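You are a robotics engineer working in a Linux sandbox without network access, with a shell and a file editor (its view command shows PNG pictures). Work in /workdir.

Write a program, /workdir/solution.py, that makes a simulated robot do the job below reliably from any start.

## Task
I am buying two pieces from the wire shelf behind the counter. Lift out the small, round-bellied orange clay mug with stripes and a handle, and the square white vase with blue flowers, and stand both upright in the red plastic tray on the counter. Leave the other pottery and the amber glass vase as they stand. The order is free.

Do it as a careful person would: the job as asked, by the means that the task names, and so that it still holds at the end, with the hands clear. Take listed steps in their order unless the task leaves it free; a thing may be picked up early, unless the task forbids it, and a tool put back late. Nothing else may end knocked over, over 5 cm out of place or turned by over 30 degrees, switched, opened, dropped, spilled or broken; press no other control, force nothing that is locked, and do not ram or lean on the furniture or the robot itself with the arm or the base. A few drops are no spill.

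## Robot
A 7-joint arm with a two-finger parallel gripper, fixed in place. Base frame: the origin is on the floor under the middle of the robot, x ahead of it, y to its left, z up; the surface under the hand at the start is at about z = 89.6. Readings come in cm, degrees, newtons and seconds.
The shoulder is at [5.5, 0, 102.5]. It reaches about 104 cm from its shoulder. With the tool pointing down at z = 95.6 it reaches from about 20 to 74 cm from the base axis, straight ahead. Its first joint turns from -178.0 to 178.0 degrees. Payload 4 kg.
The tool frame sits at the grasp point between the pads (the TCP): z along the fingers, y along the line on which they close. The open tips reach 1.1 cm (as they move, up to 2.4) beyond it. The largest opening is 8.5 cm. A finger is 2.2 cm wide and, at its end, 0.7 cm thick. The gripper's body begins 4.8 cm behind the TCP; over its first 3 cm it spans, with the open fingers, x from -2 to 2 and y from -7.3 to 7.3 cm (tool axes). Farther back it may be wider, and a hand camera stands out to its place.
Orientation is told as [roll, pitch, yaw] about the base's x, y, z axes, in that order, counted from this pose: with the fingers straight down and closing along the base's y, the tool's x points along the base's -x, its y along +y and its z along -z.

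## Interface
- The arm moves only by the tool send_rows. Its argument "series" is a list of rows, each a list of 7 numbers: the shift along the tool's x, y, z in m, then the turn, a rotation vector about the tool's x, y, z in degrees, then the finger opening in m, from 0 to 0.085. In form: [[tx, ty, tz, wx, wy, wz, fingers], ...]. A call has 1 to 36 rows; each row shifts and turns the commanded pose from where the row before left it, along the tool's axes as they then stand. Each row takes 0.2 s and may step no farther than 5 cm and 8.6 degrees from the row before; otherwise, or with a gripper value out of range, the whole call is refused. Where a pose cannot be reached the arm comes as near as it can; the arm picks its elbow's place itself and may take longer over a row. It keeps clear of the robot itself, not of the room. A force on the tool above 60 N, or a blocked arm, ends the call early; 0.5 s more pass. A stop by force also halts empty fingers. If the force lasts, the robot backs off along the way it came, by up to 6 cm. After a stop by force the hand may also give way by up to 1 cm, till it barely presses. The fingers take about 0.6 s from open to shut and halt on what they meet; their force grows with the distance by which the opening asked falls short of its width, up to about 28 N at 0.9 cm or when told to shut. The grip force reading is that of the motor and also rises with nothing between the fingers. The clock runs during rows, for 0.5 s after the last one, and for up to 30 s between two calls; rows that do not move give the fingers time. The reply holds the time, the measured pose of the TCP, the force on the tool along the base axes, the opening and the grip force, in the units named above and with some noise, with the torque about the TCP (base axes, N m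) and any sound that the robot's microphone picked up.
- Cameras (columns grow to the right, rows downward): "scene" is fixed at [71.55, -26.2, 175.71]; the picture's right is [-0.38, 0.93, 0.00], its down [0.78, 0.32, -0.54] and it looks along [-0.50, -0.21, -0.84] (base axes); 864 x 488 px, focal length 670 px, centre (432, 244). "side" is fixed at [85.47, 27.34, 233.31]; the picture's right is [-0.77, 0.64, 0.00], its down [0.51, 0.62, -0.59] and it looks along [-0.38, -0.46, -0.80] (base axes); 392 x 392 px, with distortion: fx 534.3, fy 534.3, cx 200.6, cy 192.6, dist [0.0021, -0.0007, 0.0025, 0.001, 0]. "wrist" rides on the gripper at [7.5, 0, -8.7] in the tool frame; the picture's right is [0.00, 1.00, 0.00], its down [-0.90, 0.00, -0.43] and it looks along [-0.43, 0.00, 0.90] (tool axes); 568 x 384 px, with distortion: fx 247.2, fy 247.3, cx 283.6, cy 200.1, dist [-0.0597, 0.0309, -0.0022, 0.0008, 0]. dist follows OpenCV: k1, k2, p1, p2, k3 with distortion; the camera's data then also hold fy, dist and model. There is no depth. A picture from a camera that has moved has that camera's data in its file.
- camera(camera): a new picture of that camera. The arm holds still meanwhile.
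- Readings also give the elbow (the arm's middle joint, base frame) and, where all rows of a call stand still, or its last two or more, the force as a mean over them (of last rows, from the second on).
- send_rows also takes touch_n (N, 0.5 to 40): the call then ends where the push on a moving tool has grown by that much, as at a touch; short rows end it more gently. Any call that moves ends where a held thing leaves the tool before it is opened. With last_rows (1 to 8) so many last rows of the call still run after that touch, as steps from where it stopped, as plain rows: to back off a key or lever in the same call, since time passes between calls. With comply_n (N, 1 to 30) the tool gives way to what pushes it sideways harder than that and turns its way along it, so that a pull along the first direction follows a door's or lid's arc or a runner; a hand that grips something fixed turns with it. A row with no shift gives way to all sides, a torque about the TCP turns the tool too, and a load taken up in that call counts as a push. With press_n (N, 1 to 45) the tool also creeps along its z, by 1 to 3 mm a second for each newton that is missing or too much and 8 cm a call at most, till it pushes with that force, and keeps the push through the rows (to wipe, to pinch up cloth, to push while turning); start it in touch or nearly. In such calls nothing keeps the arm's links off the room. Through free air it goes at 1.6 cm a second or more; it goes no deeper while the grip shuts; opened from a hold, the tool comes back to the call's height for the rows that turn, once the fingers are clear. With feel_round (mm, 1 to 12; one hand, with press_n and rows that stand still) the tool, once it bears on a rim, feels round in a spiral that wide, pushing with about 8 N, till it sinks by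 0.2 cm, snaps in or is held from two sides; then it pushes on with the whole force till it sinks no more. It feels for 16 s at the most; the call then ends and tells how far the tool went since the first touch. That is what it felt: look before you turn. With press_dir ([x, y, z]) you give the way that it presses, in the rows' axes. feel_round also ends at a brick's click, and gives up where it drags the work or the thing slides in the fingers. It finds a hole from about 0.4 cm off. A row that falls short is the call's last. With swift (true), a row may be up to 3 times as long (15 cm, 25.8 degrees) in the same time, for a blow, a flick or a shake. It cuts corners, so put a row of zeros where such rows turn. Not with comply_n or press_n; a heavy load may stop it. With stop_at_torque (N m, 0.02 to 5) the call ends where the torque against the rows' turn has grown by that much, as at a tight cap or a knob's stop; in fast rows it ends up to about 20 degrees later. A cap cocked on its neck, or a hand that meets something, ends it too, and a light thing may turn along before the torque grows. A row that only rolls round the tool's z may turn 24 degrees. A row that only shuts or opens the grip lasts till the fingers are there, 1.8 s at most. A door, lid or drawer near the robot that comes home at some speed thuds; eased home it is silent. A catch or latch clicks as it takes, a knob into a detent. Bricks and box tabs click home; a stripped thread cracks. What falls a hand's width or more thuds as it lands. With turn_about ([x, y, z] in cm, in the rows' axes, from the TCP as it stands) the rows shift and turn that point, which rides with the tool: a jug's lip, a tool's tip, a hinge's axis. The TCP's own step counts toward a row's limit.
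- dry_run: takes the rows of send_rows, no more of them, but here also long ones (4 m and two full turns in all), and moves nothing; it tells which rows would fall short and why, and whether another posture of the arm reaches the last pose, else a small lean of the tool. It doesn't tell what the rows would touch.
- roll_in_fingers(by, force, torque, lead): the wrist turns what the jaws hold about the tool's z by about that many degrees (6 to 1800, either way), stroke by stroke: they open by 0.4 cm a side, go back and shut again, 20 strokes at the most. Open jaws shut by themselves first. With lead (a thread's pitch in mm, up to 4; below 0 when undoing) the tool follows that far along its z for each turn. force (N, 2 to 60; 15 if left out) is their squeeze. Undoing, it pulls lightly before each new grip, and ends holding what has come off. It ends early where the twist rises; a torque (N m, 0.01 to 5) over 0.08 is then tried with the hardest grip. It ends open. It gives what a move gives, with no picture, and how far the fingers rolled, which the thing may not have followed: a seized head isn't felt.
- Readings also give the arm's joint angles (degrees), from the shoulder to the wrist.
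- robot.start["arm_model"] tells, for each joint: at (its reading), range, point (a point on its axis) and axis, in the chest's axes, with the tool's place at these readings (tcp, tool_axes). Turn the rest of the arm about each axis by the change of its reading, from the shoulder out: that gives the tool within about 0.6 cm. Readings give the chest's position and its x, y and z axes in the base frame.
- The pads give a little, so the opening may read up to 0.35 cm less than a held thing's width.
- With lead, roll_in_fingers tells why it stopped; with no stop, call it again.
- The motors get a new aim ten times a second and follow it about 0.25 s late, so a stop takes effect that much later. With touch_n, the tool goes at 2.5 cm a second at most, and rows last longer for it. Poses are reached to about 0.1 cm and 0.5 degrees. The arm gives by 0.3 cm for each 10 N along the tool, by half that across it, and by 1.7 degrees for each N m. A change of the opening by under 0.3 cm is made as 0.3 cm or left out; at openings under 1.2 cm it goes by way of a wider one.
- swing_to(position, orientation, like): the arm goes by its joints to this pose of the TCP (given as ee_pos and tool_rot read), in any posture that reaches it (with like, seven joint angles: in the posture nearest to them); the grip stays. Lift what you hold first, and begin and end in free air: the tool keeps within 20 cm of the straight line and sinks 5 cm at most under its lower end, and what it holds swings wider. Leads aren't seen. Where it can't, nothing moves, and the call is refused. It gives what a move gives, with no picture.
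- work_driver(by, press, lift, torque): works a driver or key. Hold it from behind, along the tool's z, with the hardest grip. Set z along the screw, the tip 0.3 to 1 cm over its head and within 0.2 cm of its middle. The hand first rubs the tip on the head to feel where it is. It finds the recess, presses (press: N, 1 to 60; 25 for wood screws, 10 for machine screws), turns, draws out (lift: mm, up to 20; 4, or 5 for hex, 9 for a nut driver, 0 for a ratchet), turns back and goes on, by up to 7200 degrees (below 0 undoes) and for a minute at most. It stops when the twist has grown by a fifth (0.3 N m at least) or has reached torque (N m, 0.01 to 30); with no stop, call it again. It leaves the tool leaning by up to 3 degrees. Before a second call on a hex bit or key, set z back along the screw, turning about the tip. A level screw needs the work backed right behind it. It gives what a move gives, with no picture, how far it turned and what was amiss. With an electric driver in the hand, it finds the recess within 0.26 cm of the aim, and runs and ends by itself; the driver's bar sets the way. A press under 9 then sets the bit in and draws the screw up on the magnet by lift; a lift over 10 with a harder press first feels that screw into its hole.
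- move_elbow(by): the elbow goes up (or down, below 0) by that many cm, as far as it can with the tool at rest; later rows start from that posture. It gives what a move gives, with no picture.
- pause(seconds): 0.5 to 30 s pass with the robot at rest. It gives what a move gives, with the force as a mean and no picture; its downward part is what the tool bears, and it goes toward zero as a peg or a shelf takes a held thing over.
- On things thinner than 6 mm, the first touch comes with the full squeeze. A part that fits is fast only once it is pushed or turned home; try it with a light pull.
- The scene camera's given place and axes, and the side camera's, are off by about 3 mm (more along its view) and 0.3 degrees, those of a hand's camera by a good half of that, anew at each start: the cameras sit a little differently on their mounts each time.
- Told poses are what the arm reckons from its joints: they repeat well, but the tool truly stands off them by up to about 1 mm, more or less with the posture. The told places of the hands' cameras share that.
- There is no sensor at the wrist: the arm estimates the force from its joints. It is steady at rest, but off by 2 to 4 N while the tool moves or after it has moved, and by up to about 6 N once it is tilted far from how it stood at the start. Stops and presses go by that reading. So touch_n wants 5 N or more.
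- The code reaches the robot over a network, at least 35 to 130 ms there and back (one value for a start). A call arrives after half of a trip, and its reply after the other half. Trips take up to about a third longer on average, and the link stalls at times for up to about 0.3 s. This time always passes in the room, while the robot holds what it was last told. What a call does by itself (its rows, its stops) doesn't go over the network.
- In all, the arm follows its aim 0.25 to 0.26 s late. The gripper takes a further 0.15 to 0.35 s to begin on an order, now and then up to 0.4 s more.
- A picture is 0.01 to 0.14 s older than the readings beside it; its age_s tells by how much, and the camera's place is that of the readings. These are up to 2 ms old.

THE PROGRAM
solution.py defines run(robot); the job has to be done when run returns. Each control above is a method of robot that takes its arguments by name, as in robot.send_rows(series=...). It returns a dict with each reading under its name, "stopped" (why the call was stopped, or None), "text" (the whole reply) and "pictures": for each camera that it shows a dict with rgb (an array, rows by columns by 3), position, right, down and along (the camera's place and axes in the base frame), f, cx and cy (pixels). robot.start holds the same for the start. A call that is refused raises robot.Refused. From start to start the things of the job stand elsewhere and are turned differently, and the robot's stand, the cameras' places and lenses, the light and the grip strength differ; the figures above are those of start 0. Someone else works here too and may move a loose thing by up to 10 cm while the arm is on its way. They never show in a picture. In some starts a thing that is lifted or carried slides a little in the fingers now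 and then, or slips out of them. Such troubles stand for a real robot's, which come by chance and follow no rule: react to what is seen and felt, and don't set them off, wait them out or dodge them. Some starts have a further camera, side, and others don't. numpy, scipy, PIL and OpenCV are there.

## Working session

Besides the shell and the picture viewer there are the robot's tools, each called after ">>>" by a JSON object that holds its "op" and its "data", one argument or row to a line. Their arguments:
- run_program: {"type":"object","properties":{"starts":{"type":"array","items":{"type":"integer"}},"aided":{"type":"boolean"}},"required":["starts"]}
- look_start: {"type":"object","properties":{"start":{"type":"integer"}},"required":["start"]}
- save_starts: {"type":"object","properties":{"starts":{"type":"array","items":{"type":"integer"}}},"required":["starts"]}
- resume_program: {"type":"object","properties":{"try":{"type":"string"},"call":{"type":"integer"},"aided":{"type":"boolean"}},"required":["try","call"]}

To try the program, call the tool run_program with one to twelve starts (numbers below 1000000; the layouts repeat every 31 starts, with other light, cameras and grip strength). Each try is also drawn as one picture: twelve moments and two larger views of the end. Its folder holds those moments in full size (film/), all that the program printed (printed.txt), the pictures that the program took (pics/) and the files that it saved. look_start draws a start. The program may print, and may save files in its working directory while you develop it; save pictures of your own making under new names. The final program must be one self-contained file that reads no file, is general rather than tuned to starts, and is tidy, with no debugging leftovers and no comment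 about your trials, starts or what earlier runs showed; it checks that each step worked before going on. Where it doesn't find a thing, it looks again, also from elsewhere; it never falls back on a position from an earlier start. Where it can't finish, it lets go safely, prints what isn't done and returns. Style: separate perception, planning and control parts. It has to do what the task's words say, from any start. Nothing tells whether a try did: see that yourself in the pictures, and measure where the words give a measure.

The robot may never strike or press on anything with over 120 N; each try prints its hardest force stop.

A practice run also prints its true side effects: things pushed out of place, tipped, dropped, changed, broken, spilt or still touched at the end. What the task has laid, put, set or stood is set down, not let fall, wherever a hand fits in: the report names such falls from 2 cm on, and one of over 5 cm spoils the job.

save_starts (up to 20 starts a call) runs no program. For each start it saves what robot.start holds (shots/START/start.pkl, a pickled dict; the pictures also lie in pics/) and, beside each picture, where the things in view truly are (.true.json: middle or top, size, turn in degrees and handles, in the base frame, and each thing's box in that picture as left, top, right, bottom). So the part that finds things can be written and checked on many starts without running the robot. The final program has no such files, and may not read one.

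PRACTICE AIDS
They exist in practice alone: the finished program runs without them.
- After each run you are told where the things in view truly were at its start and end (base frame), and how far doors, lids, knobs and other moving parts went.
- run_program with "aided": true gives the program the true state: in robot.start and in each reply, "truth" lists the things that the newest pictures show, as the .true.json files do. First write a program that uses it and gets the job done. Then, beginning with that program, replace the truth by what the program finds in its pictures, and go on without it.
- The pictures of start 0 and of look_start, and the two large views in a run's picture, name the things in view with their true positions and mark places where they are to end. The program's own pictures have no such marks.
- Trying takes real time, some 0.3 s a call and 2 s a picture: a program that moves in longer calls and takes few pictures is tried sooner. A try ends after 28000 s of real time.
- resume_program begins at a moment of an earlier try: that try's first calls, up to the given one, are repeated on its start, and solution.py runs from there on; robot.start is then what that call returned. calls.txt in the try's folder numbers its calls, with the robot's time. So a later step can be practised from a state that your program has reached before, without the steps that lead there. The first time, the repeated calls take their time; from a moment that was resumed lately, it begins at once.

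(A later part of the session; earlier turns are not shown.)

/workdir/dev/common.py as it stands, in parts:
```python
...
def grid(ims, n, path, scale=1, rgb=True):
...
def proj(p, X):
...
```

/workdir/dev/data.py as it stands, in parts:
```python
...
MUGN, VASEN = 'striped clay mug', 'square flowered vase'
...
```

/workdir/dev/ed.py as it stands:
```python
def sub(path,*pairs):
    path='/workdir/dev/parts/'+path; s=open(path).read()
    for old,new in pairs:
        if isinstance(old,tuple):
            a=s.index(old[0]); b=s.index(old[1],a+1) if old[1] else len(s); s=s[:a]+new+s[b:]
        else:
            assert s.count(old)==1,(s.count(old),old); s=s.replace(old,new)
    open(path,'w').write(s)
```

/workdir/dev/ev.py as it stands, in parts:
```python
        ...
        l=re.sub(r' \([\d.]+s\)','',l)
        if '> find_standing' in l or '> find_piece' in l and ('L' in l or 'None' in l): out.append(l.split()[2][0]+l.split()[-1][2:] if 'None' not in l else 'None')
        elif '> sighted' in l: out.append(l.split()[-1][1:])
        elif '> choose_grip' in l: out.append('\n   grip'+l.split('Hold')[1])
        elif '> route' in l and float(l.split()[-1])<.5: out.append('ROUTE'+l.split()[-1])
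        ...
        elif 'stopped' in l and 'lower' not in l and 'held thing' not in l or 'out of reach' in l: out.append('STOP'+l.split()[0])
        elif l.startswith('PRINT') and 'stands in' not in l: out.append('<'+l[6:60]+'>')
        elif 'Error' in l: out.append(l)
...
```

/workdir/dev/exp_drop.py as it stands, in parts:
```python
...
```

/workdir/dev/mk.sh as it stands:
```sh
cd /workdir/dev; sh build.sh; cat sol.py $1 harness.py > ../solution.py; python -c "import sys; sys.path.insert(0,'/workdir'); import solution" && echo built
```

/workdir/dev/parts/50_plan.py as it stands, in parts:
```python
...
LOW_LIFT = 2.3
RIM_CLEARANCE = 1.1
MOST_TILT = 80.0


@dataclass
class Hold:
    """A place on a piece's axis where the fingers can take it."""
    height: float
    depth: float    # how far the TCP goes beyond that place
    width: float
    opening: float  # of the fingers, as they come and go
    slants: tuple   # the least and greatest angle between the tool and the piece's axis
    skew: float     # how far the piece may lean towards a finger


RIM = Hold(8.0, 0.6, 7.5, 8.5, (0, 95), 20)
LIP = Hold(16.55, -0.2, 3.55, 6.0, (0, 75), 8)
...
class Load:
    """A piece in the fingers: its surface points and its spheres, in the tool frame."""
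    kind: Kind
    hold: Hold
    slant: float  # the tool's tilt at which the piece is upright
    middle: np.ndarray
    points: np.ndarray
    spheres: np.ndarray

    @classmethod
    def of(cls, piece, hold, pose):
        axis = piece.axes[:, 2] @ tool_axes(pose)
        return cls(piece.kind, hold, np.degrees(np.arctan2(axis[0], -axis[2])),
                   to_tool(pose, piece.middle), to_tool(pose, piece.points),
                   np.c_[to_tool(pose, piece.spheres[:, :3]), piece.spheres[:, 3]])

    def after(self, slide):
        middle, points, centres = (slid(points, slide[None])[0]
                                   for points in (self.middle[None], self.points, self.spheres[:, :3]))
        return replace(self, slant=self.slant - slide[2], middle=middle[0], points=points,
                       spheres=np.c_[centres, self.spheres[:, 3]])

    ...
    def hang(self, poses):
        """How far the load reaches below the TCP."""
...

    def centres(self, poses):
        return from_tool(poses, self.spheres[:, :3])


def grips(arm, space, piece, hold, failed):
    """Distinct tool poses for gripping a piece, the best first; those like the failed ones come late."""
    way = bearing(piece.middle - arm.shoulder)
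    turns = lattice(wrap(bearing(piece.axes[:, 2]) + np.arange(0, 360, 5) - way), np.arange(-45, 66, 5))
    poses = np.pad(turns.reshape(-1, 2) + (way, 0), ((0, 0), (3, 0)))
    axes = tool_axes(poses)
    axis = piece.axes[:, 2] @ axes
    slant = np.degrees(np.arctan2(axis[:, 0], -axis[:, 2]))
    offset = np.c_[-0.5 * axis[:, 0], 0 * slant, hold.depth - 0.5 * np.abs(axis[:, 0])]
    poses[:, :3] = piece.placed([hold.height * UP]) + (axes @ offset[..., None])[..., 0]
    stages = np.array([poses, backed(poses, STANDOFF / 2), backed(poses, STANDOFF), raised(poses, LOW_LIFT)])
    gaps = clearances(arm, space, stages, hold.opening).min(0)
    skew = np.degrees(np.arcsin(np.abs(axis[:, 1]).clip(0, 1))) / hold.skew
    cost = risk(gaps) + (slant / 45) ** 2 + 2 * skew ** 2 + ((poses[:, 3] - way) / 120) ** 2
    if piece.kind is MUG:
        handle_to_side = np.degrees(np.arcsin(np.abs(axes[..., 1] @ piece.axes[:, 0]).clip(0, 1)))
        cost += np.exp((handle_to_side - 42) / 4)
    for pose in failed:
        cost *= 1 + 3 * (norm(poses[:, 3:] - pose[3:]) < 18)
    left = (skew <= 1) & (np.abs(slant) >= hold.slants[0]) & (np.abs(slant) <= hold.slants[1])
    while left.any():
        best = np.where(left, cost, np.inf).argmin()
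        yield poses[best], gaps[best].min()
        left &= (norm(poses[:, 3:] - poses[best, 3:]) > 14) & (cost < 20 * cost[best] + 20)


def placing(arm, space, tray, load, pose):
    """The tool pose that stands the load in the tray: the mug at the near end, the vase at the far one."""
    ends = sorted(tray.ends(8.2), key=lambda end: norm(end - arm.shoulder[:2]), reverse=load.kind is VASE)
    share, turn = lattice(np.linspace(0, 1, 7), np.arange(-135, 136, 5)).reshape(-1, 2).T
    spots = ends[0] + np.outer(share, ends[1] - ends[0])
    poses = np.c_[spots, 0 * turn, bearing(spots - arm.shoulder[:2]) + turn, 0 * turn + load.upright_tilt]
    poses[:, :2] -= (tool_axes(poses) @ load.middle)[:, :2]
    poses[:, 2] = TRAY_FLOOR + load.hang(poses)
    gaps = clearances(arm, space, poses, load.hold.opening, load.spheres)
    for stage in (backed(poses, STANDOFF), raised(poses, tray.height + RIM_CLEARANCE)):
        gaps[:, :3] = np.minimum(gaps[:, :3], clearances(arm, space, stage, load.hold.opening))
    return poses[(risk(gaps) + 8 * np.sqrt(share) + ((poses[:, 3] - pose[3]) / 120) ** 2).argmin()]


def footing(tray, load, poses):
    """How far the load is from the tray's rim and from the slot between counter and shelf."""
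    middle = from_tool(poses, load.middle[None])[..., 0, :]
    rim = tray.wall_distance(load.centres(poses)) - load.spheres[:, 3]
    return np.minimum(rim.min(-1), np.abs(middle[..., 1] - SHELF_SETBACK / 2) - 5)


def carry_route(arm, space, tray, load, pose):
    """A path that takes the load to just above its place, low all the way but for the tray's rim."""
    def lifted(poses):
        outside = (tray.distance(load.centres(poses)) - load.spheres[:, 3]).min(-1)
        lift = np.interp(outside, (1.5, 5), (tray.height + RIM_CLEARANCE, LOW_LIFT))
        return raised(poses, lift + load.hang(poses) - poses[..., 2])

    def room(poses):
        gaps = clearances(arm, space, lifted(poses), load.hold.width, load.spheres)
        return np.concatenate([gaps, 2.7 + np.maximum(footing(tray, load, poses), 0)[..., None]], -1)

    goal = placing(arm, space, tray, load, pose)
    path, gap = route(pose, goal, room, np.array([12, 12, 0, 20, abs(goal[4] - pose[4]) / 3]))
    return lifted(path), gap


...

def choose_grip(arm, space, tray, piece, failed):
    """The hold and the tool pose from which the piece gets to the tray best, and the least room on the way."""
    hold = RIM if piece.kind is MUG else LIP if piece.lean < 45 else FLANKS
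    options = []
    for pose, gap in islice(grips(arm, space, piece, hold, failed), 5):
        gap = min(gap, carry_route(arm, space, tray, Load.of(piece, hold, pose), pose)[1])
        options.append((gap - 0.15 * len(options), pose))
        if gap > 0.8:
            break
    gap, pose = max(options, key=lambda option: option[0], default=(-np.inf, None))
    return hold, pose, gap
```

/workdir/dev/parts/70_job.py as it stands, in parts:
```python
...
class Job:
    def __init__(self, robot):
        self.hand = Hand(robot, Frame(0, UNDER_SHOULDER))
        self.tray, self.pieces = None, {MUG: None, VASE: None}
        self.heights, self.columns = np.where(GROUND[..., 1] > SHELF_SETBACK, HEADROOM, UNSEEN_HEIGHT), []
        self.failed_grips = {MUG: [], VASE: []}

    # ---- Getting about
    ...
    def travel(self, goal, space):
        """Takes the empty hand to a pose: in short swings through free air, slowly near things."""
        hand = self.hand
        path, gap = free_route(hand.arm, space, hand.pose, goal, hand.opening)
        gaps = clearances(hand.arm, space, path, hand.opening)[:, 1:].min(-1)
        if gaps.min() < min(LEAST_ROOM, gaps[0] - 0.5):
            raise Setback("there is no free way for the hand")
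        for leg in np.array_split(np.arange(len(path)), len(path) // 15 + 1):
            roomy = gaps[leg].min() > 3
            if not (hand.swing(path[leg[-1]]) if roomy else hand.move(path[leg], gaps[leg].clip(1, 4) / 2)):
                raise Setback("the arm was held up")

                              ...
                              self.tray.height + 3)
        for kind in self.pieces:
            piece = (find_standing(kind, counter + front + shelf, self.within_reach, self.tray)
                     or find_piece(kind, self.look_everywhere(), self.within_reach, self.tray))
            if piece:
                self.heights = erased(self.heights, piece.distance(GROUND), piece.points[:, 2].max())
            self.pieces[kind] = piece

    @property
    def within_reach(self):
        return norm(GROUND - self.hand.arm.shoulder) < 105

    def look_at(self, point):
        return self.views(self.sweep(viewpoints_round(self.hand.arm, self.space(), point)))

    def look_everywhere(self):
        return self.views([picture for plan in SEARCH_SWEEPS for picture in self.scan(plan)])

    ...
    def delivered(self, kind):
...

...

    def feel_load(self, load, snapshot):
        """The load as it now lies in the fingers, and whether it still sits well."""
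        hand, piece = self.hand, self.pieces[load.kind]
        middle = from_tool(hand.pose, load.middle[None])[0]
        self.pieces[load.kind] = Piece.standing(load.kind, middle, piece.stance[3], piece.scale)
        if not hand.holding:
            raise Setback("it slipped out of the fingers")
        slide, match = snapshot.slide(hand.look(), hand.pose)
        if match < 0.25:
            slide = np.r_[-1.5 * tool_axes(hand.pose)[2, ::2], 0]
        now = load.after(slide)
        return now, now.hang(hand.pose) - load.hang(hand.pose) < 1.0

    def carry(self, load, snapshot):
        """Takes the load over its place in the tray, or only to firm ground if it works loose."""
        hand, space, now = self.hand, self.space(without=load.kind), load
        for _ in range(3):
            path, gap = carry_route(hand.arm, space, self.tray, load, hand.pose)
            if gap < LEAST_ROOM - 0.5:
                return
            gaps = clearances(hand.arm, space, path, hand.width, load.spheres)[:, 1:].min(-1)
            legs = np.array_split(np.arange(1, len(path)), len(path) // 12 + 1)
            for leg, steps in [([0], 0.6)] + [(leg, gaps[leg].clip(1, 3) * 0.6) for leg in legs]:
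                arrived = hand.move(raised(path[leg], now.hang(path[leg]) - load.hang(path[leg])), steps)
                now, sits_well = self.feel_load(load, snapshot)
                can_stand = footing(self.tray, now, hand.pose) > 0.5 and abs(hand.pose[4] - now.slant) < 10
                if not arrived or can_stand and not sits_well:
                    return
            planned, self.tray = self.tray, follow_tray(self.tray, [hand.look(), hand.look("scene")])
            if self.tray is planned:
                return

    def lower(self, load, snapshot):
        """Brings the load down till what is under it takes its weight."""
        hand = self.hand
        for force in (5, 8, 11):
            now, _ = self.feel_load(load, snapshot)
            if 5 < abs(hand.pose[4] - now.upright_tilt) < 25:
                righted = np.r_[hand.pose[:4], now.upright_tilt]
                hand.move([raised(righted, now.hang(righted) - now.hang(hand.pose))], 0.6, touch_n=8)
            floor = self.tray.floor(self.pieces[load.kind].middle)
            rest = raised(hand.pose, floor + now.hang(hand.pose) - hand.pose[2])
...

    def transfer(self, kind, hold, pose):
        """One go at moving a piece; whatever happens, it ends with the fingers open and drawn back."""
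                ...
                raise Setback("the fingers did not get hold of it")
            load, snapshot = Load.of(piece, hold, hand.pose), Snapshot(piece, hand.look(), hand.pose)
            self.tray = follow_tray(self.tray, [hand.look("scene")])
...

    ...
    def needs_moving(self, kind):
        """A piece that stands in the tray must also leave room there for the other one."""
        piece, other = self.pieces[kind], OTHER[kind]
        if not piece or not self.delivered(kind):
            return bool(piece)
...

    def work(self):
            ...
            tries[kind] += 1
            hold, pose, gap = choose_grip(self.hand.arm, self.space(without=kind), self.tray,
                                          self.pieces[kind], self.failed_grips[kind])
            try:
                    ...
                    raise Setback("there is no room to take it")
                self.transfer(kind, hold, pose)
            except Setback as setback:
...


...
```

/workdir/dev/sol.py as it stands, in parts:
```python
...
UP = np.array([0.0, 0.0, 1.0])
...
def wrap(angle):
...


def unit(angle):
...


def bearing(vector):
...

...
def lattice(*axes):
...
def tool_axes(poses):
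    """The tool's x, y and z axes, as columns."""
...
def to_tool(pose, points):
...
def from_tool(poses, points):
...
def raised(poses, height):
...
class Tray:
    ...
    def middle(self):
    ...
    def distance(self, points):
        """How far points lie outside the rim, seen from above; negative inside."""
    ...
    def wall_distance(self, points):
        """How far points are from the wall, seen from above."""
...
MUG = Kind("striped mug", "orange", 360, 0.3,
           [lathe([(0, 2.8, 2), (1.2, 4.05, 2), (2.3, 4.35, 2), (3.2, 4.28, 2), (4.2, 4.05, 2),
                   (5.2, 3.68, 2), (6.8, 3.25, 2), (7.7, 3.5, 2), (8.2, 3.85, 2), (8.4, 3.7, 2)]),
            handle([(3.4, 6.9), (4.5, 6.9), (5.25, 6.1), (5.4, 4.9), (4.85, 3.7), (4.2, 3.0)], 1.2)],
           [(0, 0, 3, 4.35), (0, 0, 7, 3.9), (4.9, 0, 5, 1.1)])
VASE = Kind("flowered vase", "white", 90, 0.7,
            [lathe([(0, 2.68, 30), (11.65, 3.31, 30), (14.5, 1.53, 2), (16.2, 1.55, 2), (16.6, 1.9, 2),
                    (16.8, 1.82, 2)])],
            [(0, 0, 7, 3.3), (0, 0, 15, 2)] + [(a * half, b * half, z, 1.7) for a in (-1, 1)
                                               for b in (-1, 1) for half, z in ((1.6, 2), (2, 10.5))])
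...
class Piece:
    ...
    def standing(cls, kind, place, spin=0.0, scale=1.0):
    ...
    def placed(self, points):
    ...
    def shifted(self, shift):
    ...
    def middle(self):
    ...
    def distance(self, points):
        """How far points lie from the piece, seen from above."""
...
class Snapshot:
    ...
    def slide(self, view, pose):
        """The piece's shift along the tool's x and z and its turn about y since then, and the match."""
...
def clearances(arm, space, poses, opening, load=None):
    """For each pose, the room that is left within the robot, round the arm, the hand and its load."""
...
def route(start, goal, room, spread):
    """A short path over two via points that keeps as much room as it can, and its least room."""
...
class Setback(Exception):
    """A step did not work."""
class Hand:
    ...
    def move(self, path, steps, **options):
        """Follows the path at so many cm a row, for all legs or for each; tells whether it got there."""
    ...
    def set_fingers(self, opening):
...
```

View /workdir/dev/v/a.png

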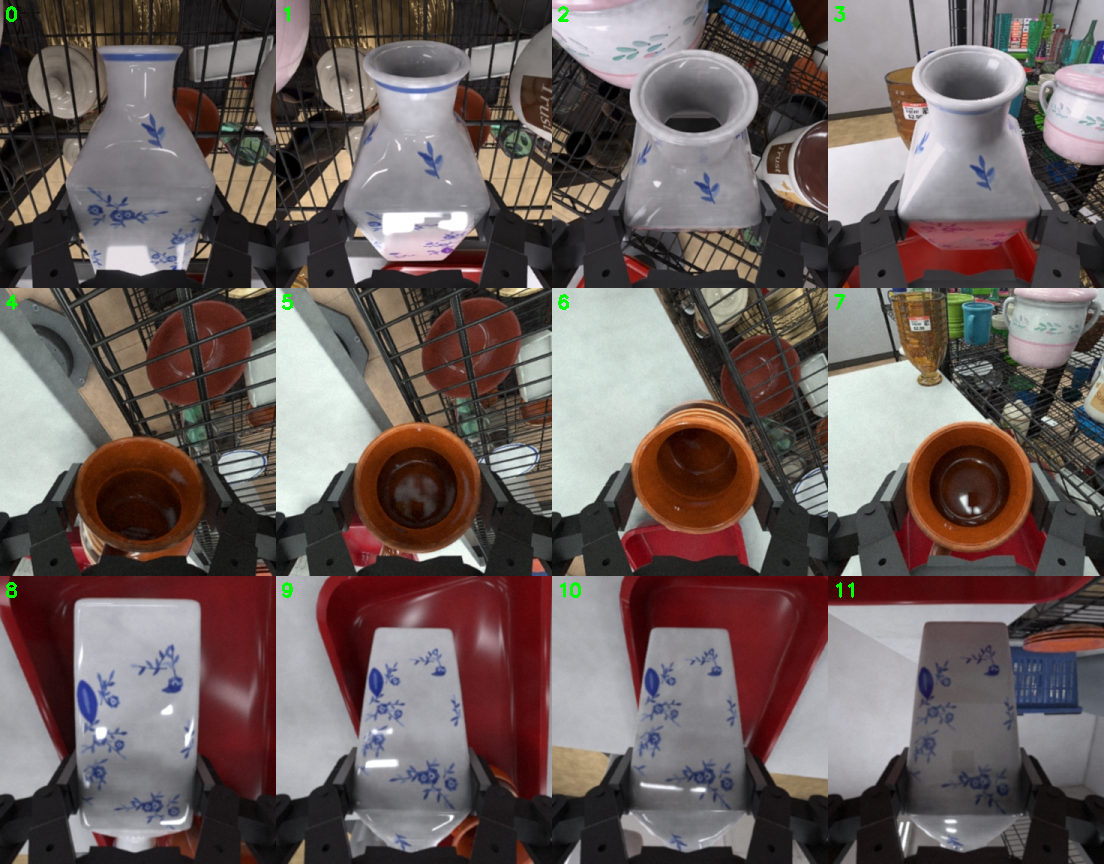

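```bash
cd /workdir/dev && cat > e1.py <<'E'
from ed import sub
sub('50_plan.py',
('MOST_TILT = 80.0\n','PIVOT_LAG = 12.0  # by how much friction keeps a piece from hanging plumb in the fingers\n'),
("    slants: tuple   # the least and greatest angle between the tool and the piece's axis\n","    slant: float    # the greatest angle between the tool and the piece's axis\n"),
(('RIM = Hold','@dataclass\nclass Load'),'''HOLDS = {MUG: Hold(height=8.0, depth=0.6, width=7.5, opening=8.5, slant=105, skew=20),
         VASE: Hold(height=16.55, depth=-0.2, width=3.55, opening=6.0, slant=120, skew=12)}


'''),
("    hold: Hold\n    slant: float  # the tool's tilt at which the piece is upright\n",""),
(('    def of(cls','                   np.c_[to_tool'),'''    def of(cls, piece, pose):
        return cls(piece.kind, to_tool(pose, piece.middle), to_tool(pose, piece.points),
'''),
('''replace(self, slant=self.slant - slide[2], middle=middle[0], points=points,
                       spheres=np.c_[centres, self.spheres[:, 3]])''','Load(self.kind, middle[0], points, np.c_[centres, self.spheres[:, 3]])'),
(('    @property\n    def upright_tilt','    def centres'),'''    def hang(self, pose):
        """How far the load reaches below the TCP."""
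        return pose[2] - from_tool(pose, self.points)[:, 2].min()

'''),
(('def grips','    stages ='),'''def grips(arm, space, piece, failed):
    """Distinct tool poses for gripping a piece, the best first; those like the failed ones come late."""
    hold, way = HOLDS[piece.kind], bearing(piece.middle - arm.shoulder)
    turns = lattice(wrap(bearing(piece.axes[:, 2]) + np.arange(0, 360, 5) - way), np.arange(-45, 66, 5))
    poses = np.pad(turns.reshape(-1, 2) + (way, 0), ((0, 0), (3, 0)))
    axes = tool_axes(poses)
    axis = piece.axes[:, 2] @ axes
    slant = np.degrees(np.arctan2(axis[:, 0], -axis[:, 2]))
    offset = np.c_[-0.5 * axes[:, 2, 0], 0 * slant, hold.depth - 0.5 * np.abs(axis[:, 0])]
    poses[:, :3] = piece.placed([hold.height * UP]) + (axes @ offset[..., None])[..., 0]
'''),
('(slant / 45) ** 2 + 2 * skew','(poses[:, 4] / 45) ** 2 + 2 * skew'),
('(np.abs(slant) >= hold.slants[0]) & (np.abs(slant) <= hold.slants[1])','(np.abs(slant) <= hold.slant)'),
('def placing(','''def righting(piece, pose):
    """The path along which a fallen piece swings upright in the fingers, and the piece as it then hangs."""
    if not piece.lean:
        return pose[None], piece
    height, share = HOLDS[piece.kind].height, np.linspace(0, 1, 12)[:, None]
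    held, foot = piece.placed([height * UP, 2 * UP])
    arc = foot + Rotation.from_rotvec(-share * np.r_[piece.stance[4:6], 0], degrees=True).apply(held - foot)
    arc += share * (height * piece.scale + LOW_LIFT - arc[-1, 2]) * UP
    path = pose + np.pad(arc - held, ((0, 0), (0, 2)))
    lean = np.degrees(np.arctan2(piece.axes[:2, 2] @ unit(pose[3]), piece.axes[2, 2]))
    upright = Piece.standing(piece.kind, foot, piece.stance[3], piece.scale).shifted(LOW_LIFT * UP)
    return np.vstack([path, path[-1] + [0, 0, 0, 0, np.clip(lean, -PIVOT_LAG, PIVOT_LAG)]]), upright


def placing('''),
('0 * turn + load.upright_tilt]','0 * turn + pose[4]]'),
('TRAY_FLOOR + load.hang(poses)','TRAY_FLOOR + load.hang(pose)'),
('poses, load.hold.opening, load.spheres)','poses, HOLDS[load.kind].opening, load.spheres)'),
('stage, load.hold.opening))','stage, HOLDS[load.kind].opening))'),
('''        outside = (tray.distance(load.centres(poses)) - load.spheres[:, 3]).min(-1)
        lift = np.interp(outside, (1.5, 5), (tray.height + RIM_CLEARANCE, LOW_LIFT))
        return raised(poses, lift + load.hang(poses) - poses[..., 2])''','''        lift = np.interp(wall_gap(tray, load, poses), (1, 3), (tray.height + RIM_CLEARANCE, LOW_LIFT))
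        return raised(poses, lift + hang - poses[..., 2])'''),
('lifted(poses), load.hold.width,','lifted(poses), HOLDS[load.kind].width,'),
('''    goal = placing(arm, space, tray, load, pose)
    path, gap = route(pose, goal, room, np.array([12, 12, 0, 20, abs(goal[4] - pose[4]) / 3]))''','''    hang = load.hang(pose)
    path, gap = route(pose, placing(arm, space, tray, load, pose), room, np.array([12, 12, 0, 20, 0]))'''),
('def footing(','''def wall_gap(tray, load, poses):
    return (tray.wall_distance(load.centres(poses)) - load.spheres[:, 3]).min(-1)


def footing('''),
('''    rim = tray.wall_distance(load.centres(poses)) - load.spheres[:, 3]
    return np.minimum(rim.min(-1),''','''    return np.minimum(wall_gap(tray, load, poses),'''),
(('def choose_grip',None),'''def choose_grip(arm, space, tray, piece, failed):
    """The tool pose from which the piece gets to the tray best, and the least room on the way."""
    options = []
    for pose, gap in islice(grips(arm, space, piece, failed), 5):
        path, upright = righting(piece, pose)
        gap = min(gap, clearances(arm, space, path, HOLDS[piece.kind].width).min(),
                  carry_route(arm, space, tray, Load.of(upright, path[-1]), path[-1])[1])
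        options.append((pose, gap - 0.15 * len(options)))
        if gap > 0.8:
            break
    return max(options, key=lambda option: option[1], default=(None, -np.inf))


'''))
sub('70_job.py',
('''        self.failed_grips = {MUG: [], VASE: []}
''','''        self.failed_grips, self.set_down = {MUG: [], VASE: []}, {MUG: True, VASE: True}
'''),
('now.hang(path[leg]) - load.hang(path[leg])','now.hang(path[0]) - load.hang(path[0])'),
('''                can_stand = footing(self.tray, now, hand.pose) > 0.5 and abs(hand.pose[4] - now.slant) < 10
                if not arrived or can_stand and not sits_well:''','''                if not arrived or not sits_well and footing(self.tray, now, hand.pose) > 0.5:'''),
(('            if 5 < abs(hand.pose[4]','            floor = self.tray'),''),
('''        if not hand.holding:
            raise Setback("it slipped out of the fingers")
''','''        self.check_hold(load.kind)
'''),
('''    def feel_load(''','''    def check_hold(self, kind):
        self.set_down[kind] = self.hand.holding
        if not self.hand.holding:
            raise Setback("it slipped out of the fingers")

    def feel_load('''),
('def transfer(self, kind, hold, pose):','def transfer(self, kind, pose):'),
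('''        hand = self.hand
        hand.set_fingers(hold.opening)''','''        hand, hold = self.hand, HOLDS[kind]
        hand.set_fingers(hold.opening)'''),
('''            load, snapshot = Load.of(piece, hold, hand.pose),''','''            if piece.lean:
                path, piece = righting(piece, hand.pose)
                hand.move(path, 0.8)
                self.check_hold(kind)
            load, snapshot = Load.of(piece, hand.pose),'''),
('''        if not piece or not self.delivered(kind):''','''        if not (self.delivered(kind) and self.set_down[kind]):'''),
('A piece that stands in the tray must also leave room there for the other one.','A piece in the tray must have been set down there, and must leave room for the other one.'),
('hold, pose, gap = choose_grip','pose, gap = choose_grip'),('                                          self.pieces[kind], self.failed','                                    self.pieces[kind], self.failed'),
('self.transfer(kind, hold, pose)','self.transfer(kind, pose)'))
E
python e1.py; sed -i "s/l.split('Hold')\[1\]/l.split('choose_grip')[1]/; s/out.append(l.split()\[2\]\[0\]+l.split()\[-1\]\[2:\]/out.append(l.split()[2][0]+l.split()[-1][1:].lstrip('0')/; s/'<'+l\[6:60\]+'>'/'<'+l.split(':')[-1][1:20]+'>'/" ev.py; sh mk.sh exp_drop.py
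```

```text
built
```

>>> {"op": "run_program", "data": {
  "starts": [34,36,39,40,44,37],
  "aided": true
}}

```text
start 34: the program ran to its end; ended at 456 s after 224 calls; force stops 0; side effects: square vase was dropped, not set down; square flowered vase was let fall 5 cm into its place; picture: runs/020_start34/film.png
truly, at the start (base frame, cm): striped clay mug middle [34.2, 54.0, 94.1], turned -51.0 degrees; red tray top [31.1, 12.1, 90.3], turned 165.0 degrees; square flowered vase middle [44.2, 39.1, 98.1], turned 72.0 degrees; plastic serving tray middle [31.1, 12.1, 91.5], turned 165.0 degrees; sugar bowl lid middle [62.2, 41.3, 99.7], turned -51.0 degrees; amber glass vase middle [21.4, 47.6, 98.5], turned -51.0 degrees; sugar bowl middle [62.2, 41.3, 94.3], turned -51.0 degrees; tureen lid middle [49.8, 67.2, 108.6], turned -6.0 degrees
truly, at the end (base frame, cm): striped clay mug middle [25.7, 12.9, 94.5], turned -4.0 degrees; red tray top [31.1, 10.8, 90.3], turned 160.0 degrees; square flowered vase middle [38.6, 10.6, 98.5], turned 88.0 degrees; plastic serving tray middle [31.1, 10.8, 91.5], turned 160.0 degrees; amber glass vase middle [21.4, 47.6, 98.5], turned -51.0 degrees; sugar bowl lid middle [62.2, 41.3, 99.7], turned -51.0 degrees; sugar bowl middle [62.2, 41.3, 94.3], turned -51.0 degrees
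The striped mug: it slipped out of the fingers. Looking again.
The flowered vase: it slipped out of the fingers. Looking again.
The striped mug stands in the tray.
The flowered vase stands in the tray.

start 36: the program ran to its end; ended at 432 s after 224 calls; force stops 0; side effects: none; picture: runs/020_start36/film.png
truly, at the start (base frame, cm): striped clay mug middle [31.6, 46.5, 94.8], turned 50.0 degrees; red tray top [36.4, 4.8, 91.0], turned 119.0 degrees; square flowered vase middle [62.2, 50.5, 98.9], turned 25.0 degrees; plastic serving tray middle [36.4, 4.8, 92.3], turned 119.0 degrees
truly, at the end (base frame, cm): striped clay mug middle [33.4, 11.6, 95.2], turned 89.0 degrees; red tray top [36.4, 4.8, 91.0], turned 119.0 degrees; square flowered vase middle [39.8, -1.5, 99.3], turned 5.0 degrees; plastic serving tray middle [36.4, 4.8, 92.3], turned 119.0 degrees; amber glass vase middle [15.3, 46.0, 99.4], turned -49.0 degrees; sugar bowl lid middle [56.3, 41.1, 100.5], turned -49.0 degrees; sugar bowl middle [56.3, 41.1, 95.0], turned -49.0 degrees
The striped mug: it is no longer where it was. Looking again.
The striped mug: it slipped out of the fingers. Looking again.
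The flowered vase: it slipped out of the fingers. Looking again.
The striped mug stands in the tray.
The flowered vase stands in the tray.

start 39: the program ran to its end; ended at 605 s after 279 calls; force stops 0; side effects: square vase tipped; square vase was dropped, not set down; square flowered vase was let fall 8 cm into its place; picture: runs/020_start39/film.png
truly, at the start (base frame, cm): striped clay mug middle [34.4, 42.0, 93.4], turned 54.0 degrees; red tray top [30.9, 8.4, 89.6], turned 57.0 degrees; square flowered vase middle [44.3, 64.3, 97.6], turned -25.0 degrees; plastic serving tray middle [30.9, 8.4, 91.0], turned 57.0 degrees; amber glass vase middle [7.1, 49.1, 98.0], turned -41.0 degrees; sugar bowl lid middle [48.4, 50.0, 99.0], turned -41.0 degrees; sugar bowl middle [48.4, 50.0, 93.6], turned -41.0 degrees
truly, at the end (base frame, cm): striped clay mug middle [26.8, 0.5, 93.8], turned 48.0 degrees; red tray top [30.5, 9.2, 89.6], turned 58.0 degrees; square flowered vase middle [27.6, 12.2, 92.7], turned -31.0 degrees; plastic serving tray middle [30.5, 9.2, 91.0], turned 58.0 degrees; amber glass vase middle [7.1, 49.1, 98.0], turned -41.0 degrees; sugar bowl lid middle [48.4, 50.0, 99.0], turned -41.0 degrees; sugar bowl middle [48.4, 50.0, 93.6], turned -41.0 degrees
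The striped mug: it slipped out of the fingers. Looking again.
The striped mug: it slipped out of the fingers. Looking again.
The flowered vase: it slipped out of the fingers. Looking again.
The flowered vase: there is no room to take it. Looking again.
The flowered vase: there is no room to take it. Looking again.
The flowered vase: there is no room to take it. Looking again.
The striped mug stands in the tray.
Not done: the flowered vase is not seen standing in the tray.

start 40: the program ran to its end; ended at 504 s after 278 calls; force stops 0; side effects: none; picture: runs/020_start40/film.png
truly, at the start (base frame, cm): striped clay mug middle [24.4, 61.9, 95.0], turned -49.0 degrees; red tray top [37.2, 15.1, 91.2], turned 124.0 degrees; square flowered vase middle [53.8, 66.6, 99.2], turned -38.0 degrees; plastic serving tray middle [37.2, 15.1, 92.4], turned 124.0 degrees
truly, at the end (base frame, cm): striped clay mug middle [33.8, 18.4, 95.4], turned -96.0 degrees; red tray top [37.2, 15.1, 91.2], turned 124.0 degrees; square flowered vase middle [42.5, 10.5, 99.6], turned 25.0 degrees; plastic serving tray middle [37.2, 15.1, 92.4], turned 124.0 degrees; amber glass vase middle [11.0, 52.6, 99.7], turned -40.0 degrees; sugar bowl lid middle [52.3, 54.1, 100.6], turned -40.0 degrees; sugar bowl middle [52.3, 54.1, 95.2], turned -40.0 degrees
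The striped mug: it is no longer where it was. Looking again.
The striped mug: it slipped out of the fingers. Looking again.
The striped mug: the fingers touched something. Looking again.
The flowered vase: it slipped out of the fingers. Looking again.
The striped mug stands in the tray.
The flowered vase stands in the tray.

start 44: the program ran to its end; ended at 545 s after 257 calls; force stops 0; side effects: square vase tipped; square vase was dropped, not set down; square flowered vase was let fall 8 cm into its place; picture: runs/020_start44/film.png
truly, at the start (base frame, cm): striped clay mug middle [26.9, 52.9, 94.7], turned -53.0 degrees; red tray top [22.8, 23.3, 90.9], turned -136.0 degrees; square flowered vase middle [50.7, 58.1, 99.3], turned -28.0 degrees; amber glass vase middle [12.9, 44.5, 99.8], turned -44.0 degrees; plastic serving tray middle [22.8, 23.3, 92.3], turned -136.0 degrees
truly, at the end (base frame, cm): striped clay mug middle [13.2, 15.8, 95.1], turned -67.0 degrees; red tray top [21.5, 23.4, 90.9], turned -133.0 degrees; square flowered vase middle [24.9, 25.3, 94.2], turned -41.0 degrees; plastic serving tray middle [21.5, 23.4, 92.3], turned -133.0 degrees; amber glass vase middle [12.9, 44.5, 99.8], turned -44.0 degrees; sugar bowl lid middle [54.2, 43.5, 100.0], turned -44.0 degrees; sugar bowl middle [54.2, 43.5, 94.8], turned -44.0 degrees
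The striped mug: it slipped out of the fingers. Looking again.
The flowered vase: it slipped out of the fingers. Looking again.
The flowered vase: there is no room to take it. Looking again.
The flowered vase: there is no room to take it. Looking again.
The flowered vase: there is no room to take it. Looking again.
The striped mug stands in the tray.
Not done: the flowered vase is not seen standing in the tray.

start 37: the program ran to its end; ended at 390 s after 223 calls; force stops 0; side effects: none; picture: runs/020_start37/film.png
truly, at the start (base frame, cm): striped clay mug middle [30.9, 48.2, 93.4], turned 143.0 degrees; red tray top [23.4, 14.7, 89.5], turned -72.0 degrees; square flowered vase middle [50.8, 60.0, 97.6], turned -33.0 degrees; plastic serving tray middle [23.4, 14.7, 90.8], turned -72.0 degrees
truly, at the end (base frame, cm): striped clay mug middle [25.0, 9.2, 93.7], turned 58.0 degrees; red tray top [23.4, 14.7, 89.5], turned -72.0 degrees; square flowered vase middle [20.9, 21.5, 97.9], turned -173.0 degrees; plastic serving tray middle [23.4, 14.7, 90.8], turned -72.0 degrees; sugar bowl lid middle [52.9, 45.2, 98.4], turned -49.0 degrees; amber glass vase middle [11.9, 49.8, 98.0], turned -49.0 degrees; sugar bowl middle [52.9, 45.2, 93.3], turned -49.0 degrees
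The striped mug: it slipped out of the fingers. Looking again.
The flowered vase: it slipped out of the fingers. Looking again.
The striped mug stands in the tray.
The flowered vase stands in the tray.
```

```bash
cd /workdir && python dev/ev.py $(ls runs | tail -1 | cut -c1-3)
```

```text
020_start34 v.32 m.51 v1.24 
   grip [-24.42,9.67,7.51,30.0,-10.0] 1.43 .61 .62 .52 <it slipped out of t> m.39 m.50L7 m.39 m.53L6 
   grip [-15.5,1.29,6.91,71.38,-5.0] 1.30 .64 .64 .53 m.59 
   grip [-5.75,7.82,16.12,105.0,25.0] 2.70 .76 .74 .63 <it slipped out of t> None v1.17L84 None v1.17L85 
   grip [18.37,-24.44,5.16,124.86,-5.0] 0.69 .57 .54 .50 slide [-0.25,0.92,-2.66] 0.64 slide [-0.31,1.0,-2.27] 0.64 slide [-0.31,1.03,-2.21] 0.62 v.93
020_start36 v.35 m.66 v1.19 
   grip [-17.98,7.71,7.61,90.0,5.0] 2.70 .03 <it is no longer whe> m.63 
   grip [-10.27,9.34,7.68,105.0,15.0] 2.70 .66 .62 .52 <it slipped out of t> m.38 m.54L15 m.38 m.56L15 
   grip [2.79,1.75,7.33,100.52,5.0] 2.70 .59 .61 .52 m.77 
   grip [-0.99,33.58,16.57,100.0,45.0] 1.03 .78 .78 .69 <it slipped out of t> v1.30 
   grip [21.63,2.45,16.71,80.0,15.0] 2.70 .64 .61 .61 v1.25
020_start37 v.30 m.59 v1.27 
   grip [-18.44,9.11,7.84,165.0,20.0] 2.70 .67 .65 .54 <it slipped out of t> m.42 m.52L6 m.43 m.53L6 
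   grip [-9.95,1.02,7.93,53.78,5.0] 2.70 .56 .50 .43 m.59 
   grip [-14.4,31.54,16.98,150.0,45.0] 1.41 .71 .69 .63 <it slipped out of t> None v1.22L85 None v1.24L85 
   grip [8.13,8.56,4.78,51.64,5.0] 0.82 .50 .44 .42 v1.17
020_start39 v.29 m.51 v1.18 
   grip [-6.02,7.6,7.83,110.0,15.0] 2.70 .63 .63 .50 <it slipped out of t> REFUSED81 None m.54L25 m.37 m.56L26 
   grip [8.32,-11.44,8.46,99.0,-10.0] 2.70 .56 .52 .48 <it slipped out of t> m.51 
   grip [8.39,-9.48,8.2,85.0,-10.0] 2.66 .53 .54 .47 m.59 
   grip [-12.56,31.38,16.87,155.0,45.0] 0.91 .70 .66 .63 <it slipped out of t> None v.95L86 None v1.10L86 m.53 
   grip [9.95,-26.45,4.82,111.04,-20.0] -1.59 <there is no room to> None v1.18L89 None v1.27L89 
   grip [9.73,-26.42,4.22,110.43,-20.0] -1.43 <there is no room to> None v1.21L88 None v1.29L90 
   grip [9.77,-26.45,4.17,110.33,-20.0] -1.50 <there is no room to> None v1.21L87 None v1.27L90 <the flowered vase i>
020_start40 v.30 m.63 v1.27 
   grip [-26.31,11.6,7.69,145.0,10.0] 2.60 .07 <it is no longer whe> m.60 
   grip [-18.44,11.84,7.72,145.0,15.0] 2.70 .63 .61 .47 <it slipped out of t> None m.45L91 None m.47L90 
   grip [-11.42,4.56,3.88,148.59,0.0] 2.26 .48 .43 STOP124 <the fingers touched> None m.47L90 None m.50L90 
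   grip [-11.49,4.64,3.79,138.3,-15.0] 2.21 ROUTE0.03 .50 .50 .39 m.63 
   grip [-6.48,33.52,16.89,75.0,45.0] 0.61 .77 .77 .67 <it slipped out of t> None v1.14L87 None v1.11L87 
   grip [27.78,10.07,4.27,67.9,20.0] 2.02 .52 .42 .39 REFUSED273 v1.08
020_start44 v.33 m.66 v1.36 
   grip [-21.72,11.58,7.65,140.0,-5.0] 2.70 .56 .55 .48 <it slipped out of t> ROUTE0.33 m.35 m.64L20 m.34 m.65L20 
   grip [-5.9,-1.79,8.43,161.37,0.0] 1.23 .64 .62 .58 m.63 
   grip [-6.74,31.28,17.68,145.0,45.0] 0.81 .73 .68 .62 <it slipped out of t> None v1.22L87 None v1.31L87 m.65 
   grip [-2.97,-18.2,4.74,82.81,-15.0] -2.45 <there is no room to> None v1.28L87 None v1.32L87 
   grip [-3.0,-18.22,4.75,82.32,-15.0] -2.43 <there is no room to> None v1.29L87 None v1.30L88 
   grip [-3.11,-18.19,4.64,81.86,-15.0] -2.42 <there is no room to> None v1.35L87 None v1.33L86 <the flowered vase i>
```

```bash
cd /workdir && n=$(grep -n "choose_grip" runs/020_start34/log.txt | tail -1 | cut -d: -f1); tail -n +$n runs/020_start34/log.txt | grep -v " pic \|swing\|sighted" | sed 's/<genexpr>.//; s/ q \[[^]]*\]//; s/ mug\[[^]]*\] y[-0-9]* t[0-9]*//; s/the force on the tool changed by as much as was.[a-z]*/TOUCH/' | cut -c1-190 | head -24
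```

```text
  > choose_grip [18.37,-24.44,5.16,124.86,-5.0] 0.69 (8.3s)
185 work/transfer/set_fingers/_call t 364.0 [-8.5,-19.2,19.5,3.9,53.9] F [0.4,0.7,0.5] w 6.04 0.1   vase[14.6,-17.5,3.5] y120 t82
  > route path52->[18.1,-24.0,11.1,124.9,-5.0] 1.37 (1.1s)
189 travel/move/_call t 378.6 [18.1,-24.0,11.2,125.2,-4.8] F [-1.0,1.0,0.6] w 6.04 0.0   vase[14.6,-17.5,3.5] y120 t82
191 reach/move/_call t 381.0 [18.3,-24.2,8.1,124.5,-5.2] F [0.0,1.7,1.6] w 6.04 0.1   vase[14.6,-17.5,3.5] y120 t82
193 reach/move/_call t 383.1 [18.4,-24.4,5.2,125.1,-5.0] F [1.3,2.2,1.6] w 6.04 0.0   vase[14.6,-17.5,3.5] y120 t82
195 transfer/grip/set_fingers/_call t 385.0 [18.4,-24.5,5.2,125.1,-4.6] F [1.1,-0.5,0.3] w 3.48 21.4   vase[14.6,-17.5,3.5] y119 t82
196 transfer/grip/set_fingers/_call t 386.0 [18.4,-24.5,5.2,125.1,-4.6] F [1.0,-0.4,0.3] w 3.48 21.6   vase[14.6,-17.5,3.5] y119 t82
197 transfer/move/_call t 393.0 [11.6,-12.3,19.2,124.9,-16.6] F [1.1,0.4,7.1] w 3.44 20.8   vase[10.9,-10.6,10.8] y129 t14
  > follow_tray tray [8.2,-19.6,35.6,14.6,8.5,2.6] (0.1s)
  > carry_route path7->[13.3,-15.6,19.2,137.1,-16.6] 2.70 (1.7s)
200 carry/move/_call t 396.9 [11.5,-12.4,21.1,125.1,-16.8] F [0.3,0.8,-3.9] w 3.44 21.1   vase[11.4,-11.5,12.6] y129 t7
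  > slide [-0.25,0.92,-2.66] 0.64
202 carry/move/_call t 398.5 [13.3,-15.6,20.2,137.1,-16.8] F [-0.1,1.0,-1.8] w 3.44 21.5   vase[13.0,-14.7,11.6] y141 t7
  > slide [-0.31,1.0,-2.27] 0.64
  > follow_tray tray [8.2,-19.6,35.6,14.6,8.5,2.6] (0.1s)
  > slide [-0.31,1.03,-2.21] 0.62
207 lower/move/_call t 404.1 [13.3,-15.6,17.1,137.1,-16.8] F [1.0,1.5,-0.7] w 3.44 20.8   vase[13.1,-14.8,8.6] y141 t7
208 work/transfer/set_fingers/_call t 405.6 [13.3,-15.6,17.2,137.1,-16.8] F [0.5,1.7,1.2] w 6.0 0.0   vase[12.9,-13.9,8.0] y139 t0
209 draw_back/move/_call t 408.0 [12.1,-14.4,22.9,137.1,-16.8] F [0.9,0.0,-0.5] w 6.0 0.2   vase[12.9,-13.9,8.0] y139 t0
  > route path61->[-9.4,-11.7,23.5,11.9,54.0] 1.95 (1.3s)
  > follow_tray tray [8.2,-19.6,35.6,14.6,8.5,2.6] (0.1s)
  > find_standing vase [12.78,-13.9,8.44,50.67,0.0,0.0,0.96] m0.93 (0.5s)
  > find_piece vase [12.78,-13.9,8.44,50.67,0.0,0.0,0.96] m0.93 (10.5s)
```

```bash
cd /workdir/dev && cat > t_x.py <<'E'
from data import *
ims=[]
for d in ('020_start39','020_start44'):
    S,T=load('/workdir/runs/'+d)
    for s in S[-4:]:
        t=[t for t in s[3] if t['name']==VASEN][0]; c=proj(s[1],np.array(t['centre']))
        ims.append(cv2.getRectSubPix(s[1]['rgb'],(230,190),tuple(map(float,c))))
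grid(ims,4,'v/a.png',1.2)
E
python t_x.py; grep -B2 -A1 "^124 " ../runs/020_start40/log.txt | sed 's/<genexpr>.//; s/ q \[[^]]*\]//' | cut -c1-230
```

```text
123 pic 45 wrist
  > sighted_shift [-0.02,0.09,-0.06] 0.43 (0.0s)
124 reach/move/_call t 216.8 [-11.2,4.7,4.7,149.0,-0.1] F [1.1,-0.2,1.0] w 8.51 0.0 stopped in row 7: the force on the tool changed by as much as was aske  mug[-8.2,2.4,5.0] y-134 t93 vase[-6.4,34.1,8.7] y2 t0
125 work/transfer/set_fingers/_call t 217.7 [-11.2,4.6,4.7,149.0,-0.2] F [1.5,0.0,1.2] w 8.51 0.1   mug[-8.2,2.2,5.0] y-132 t92 vase[-6.4,34.1,8.7] y2 t0
```

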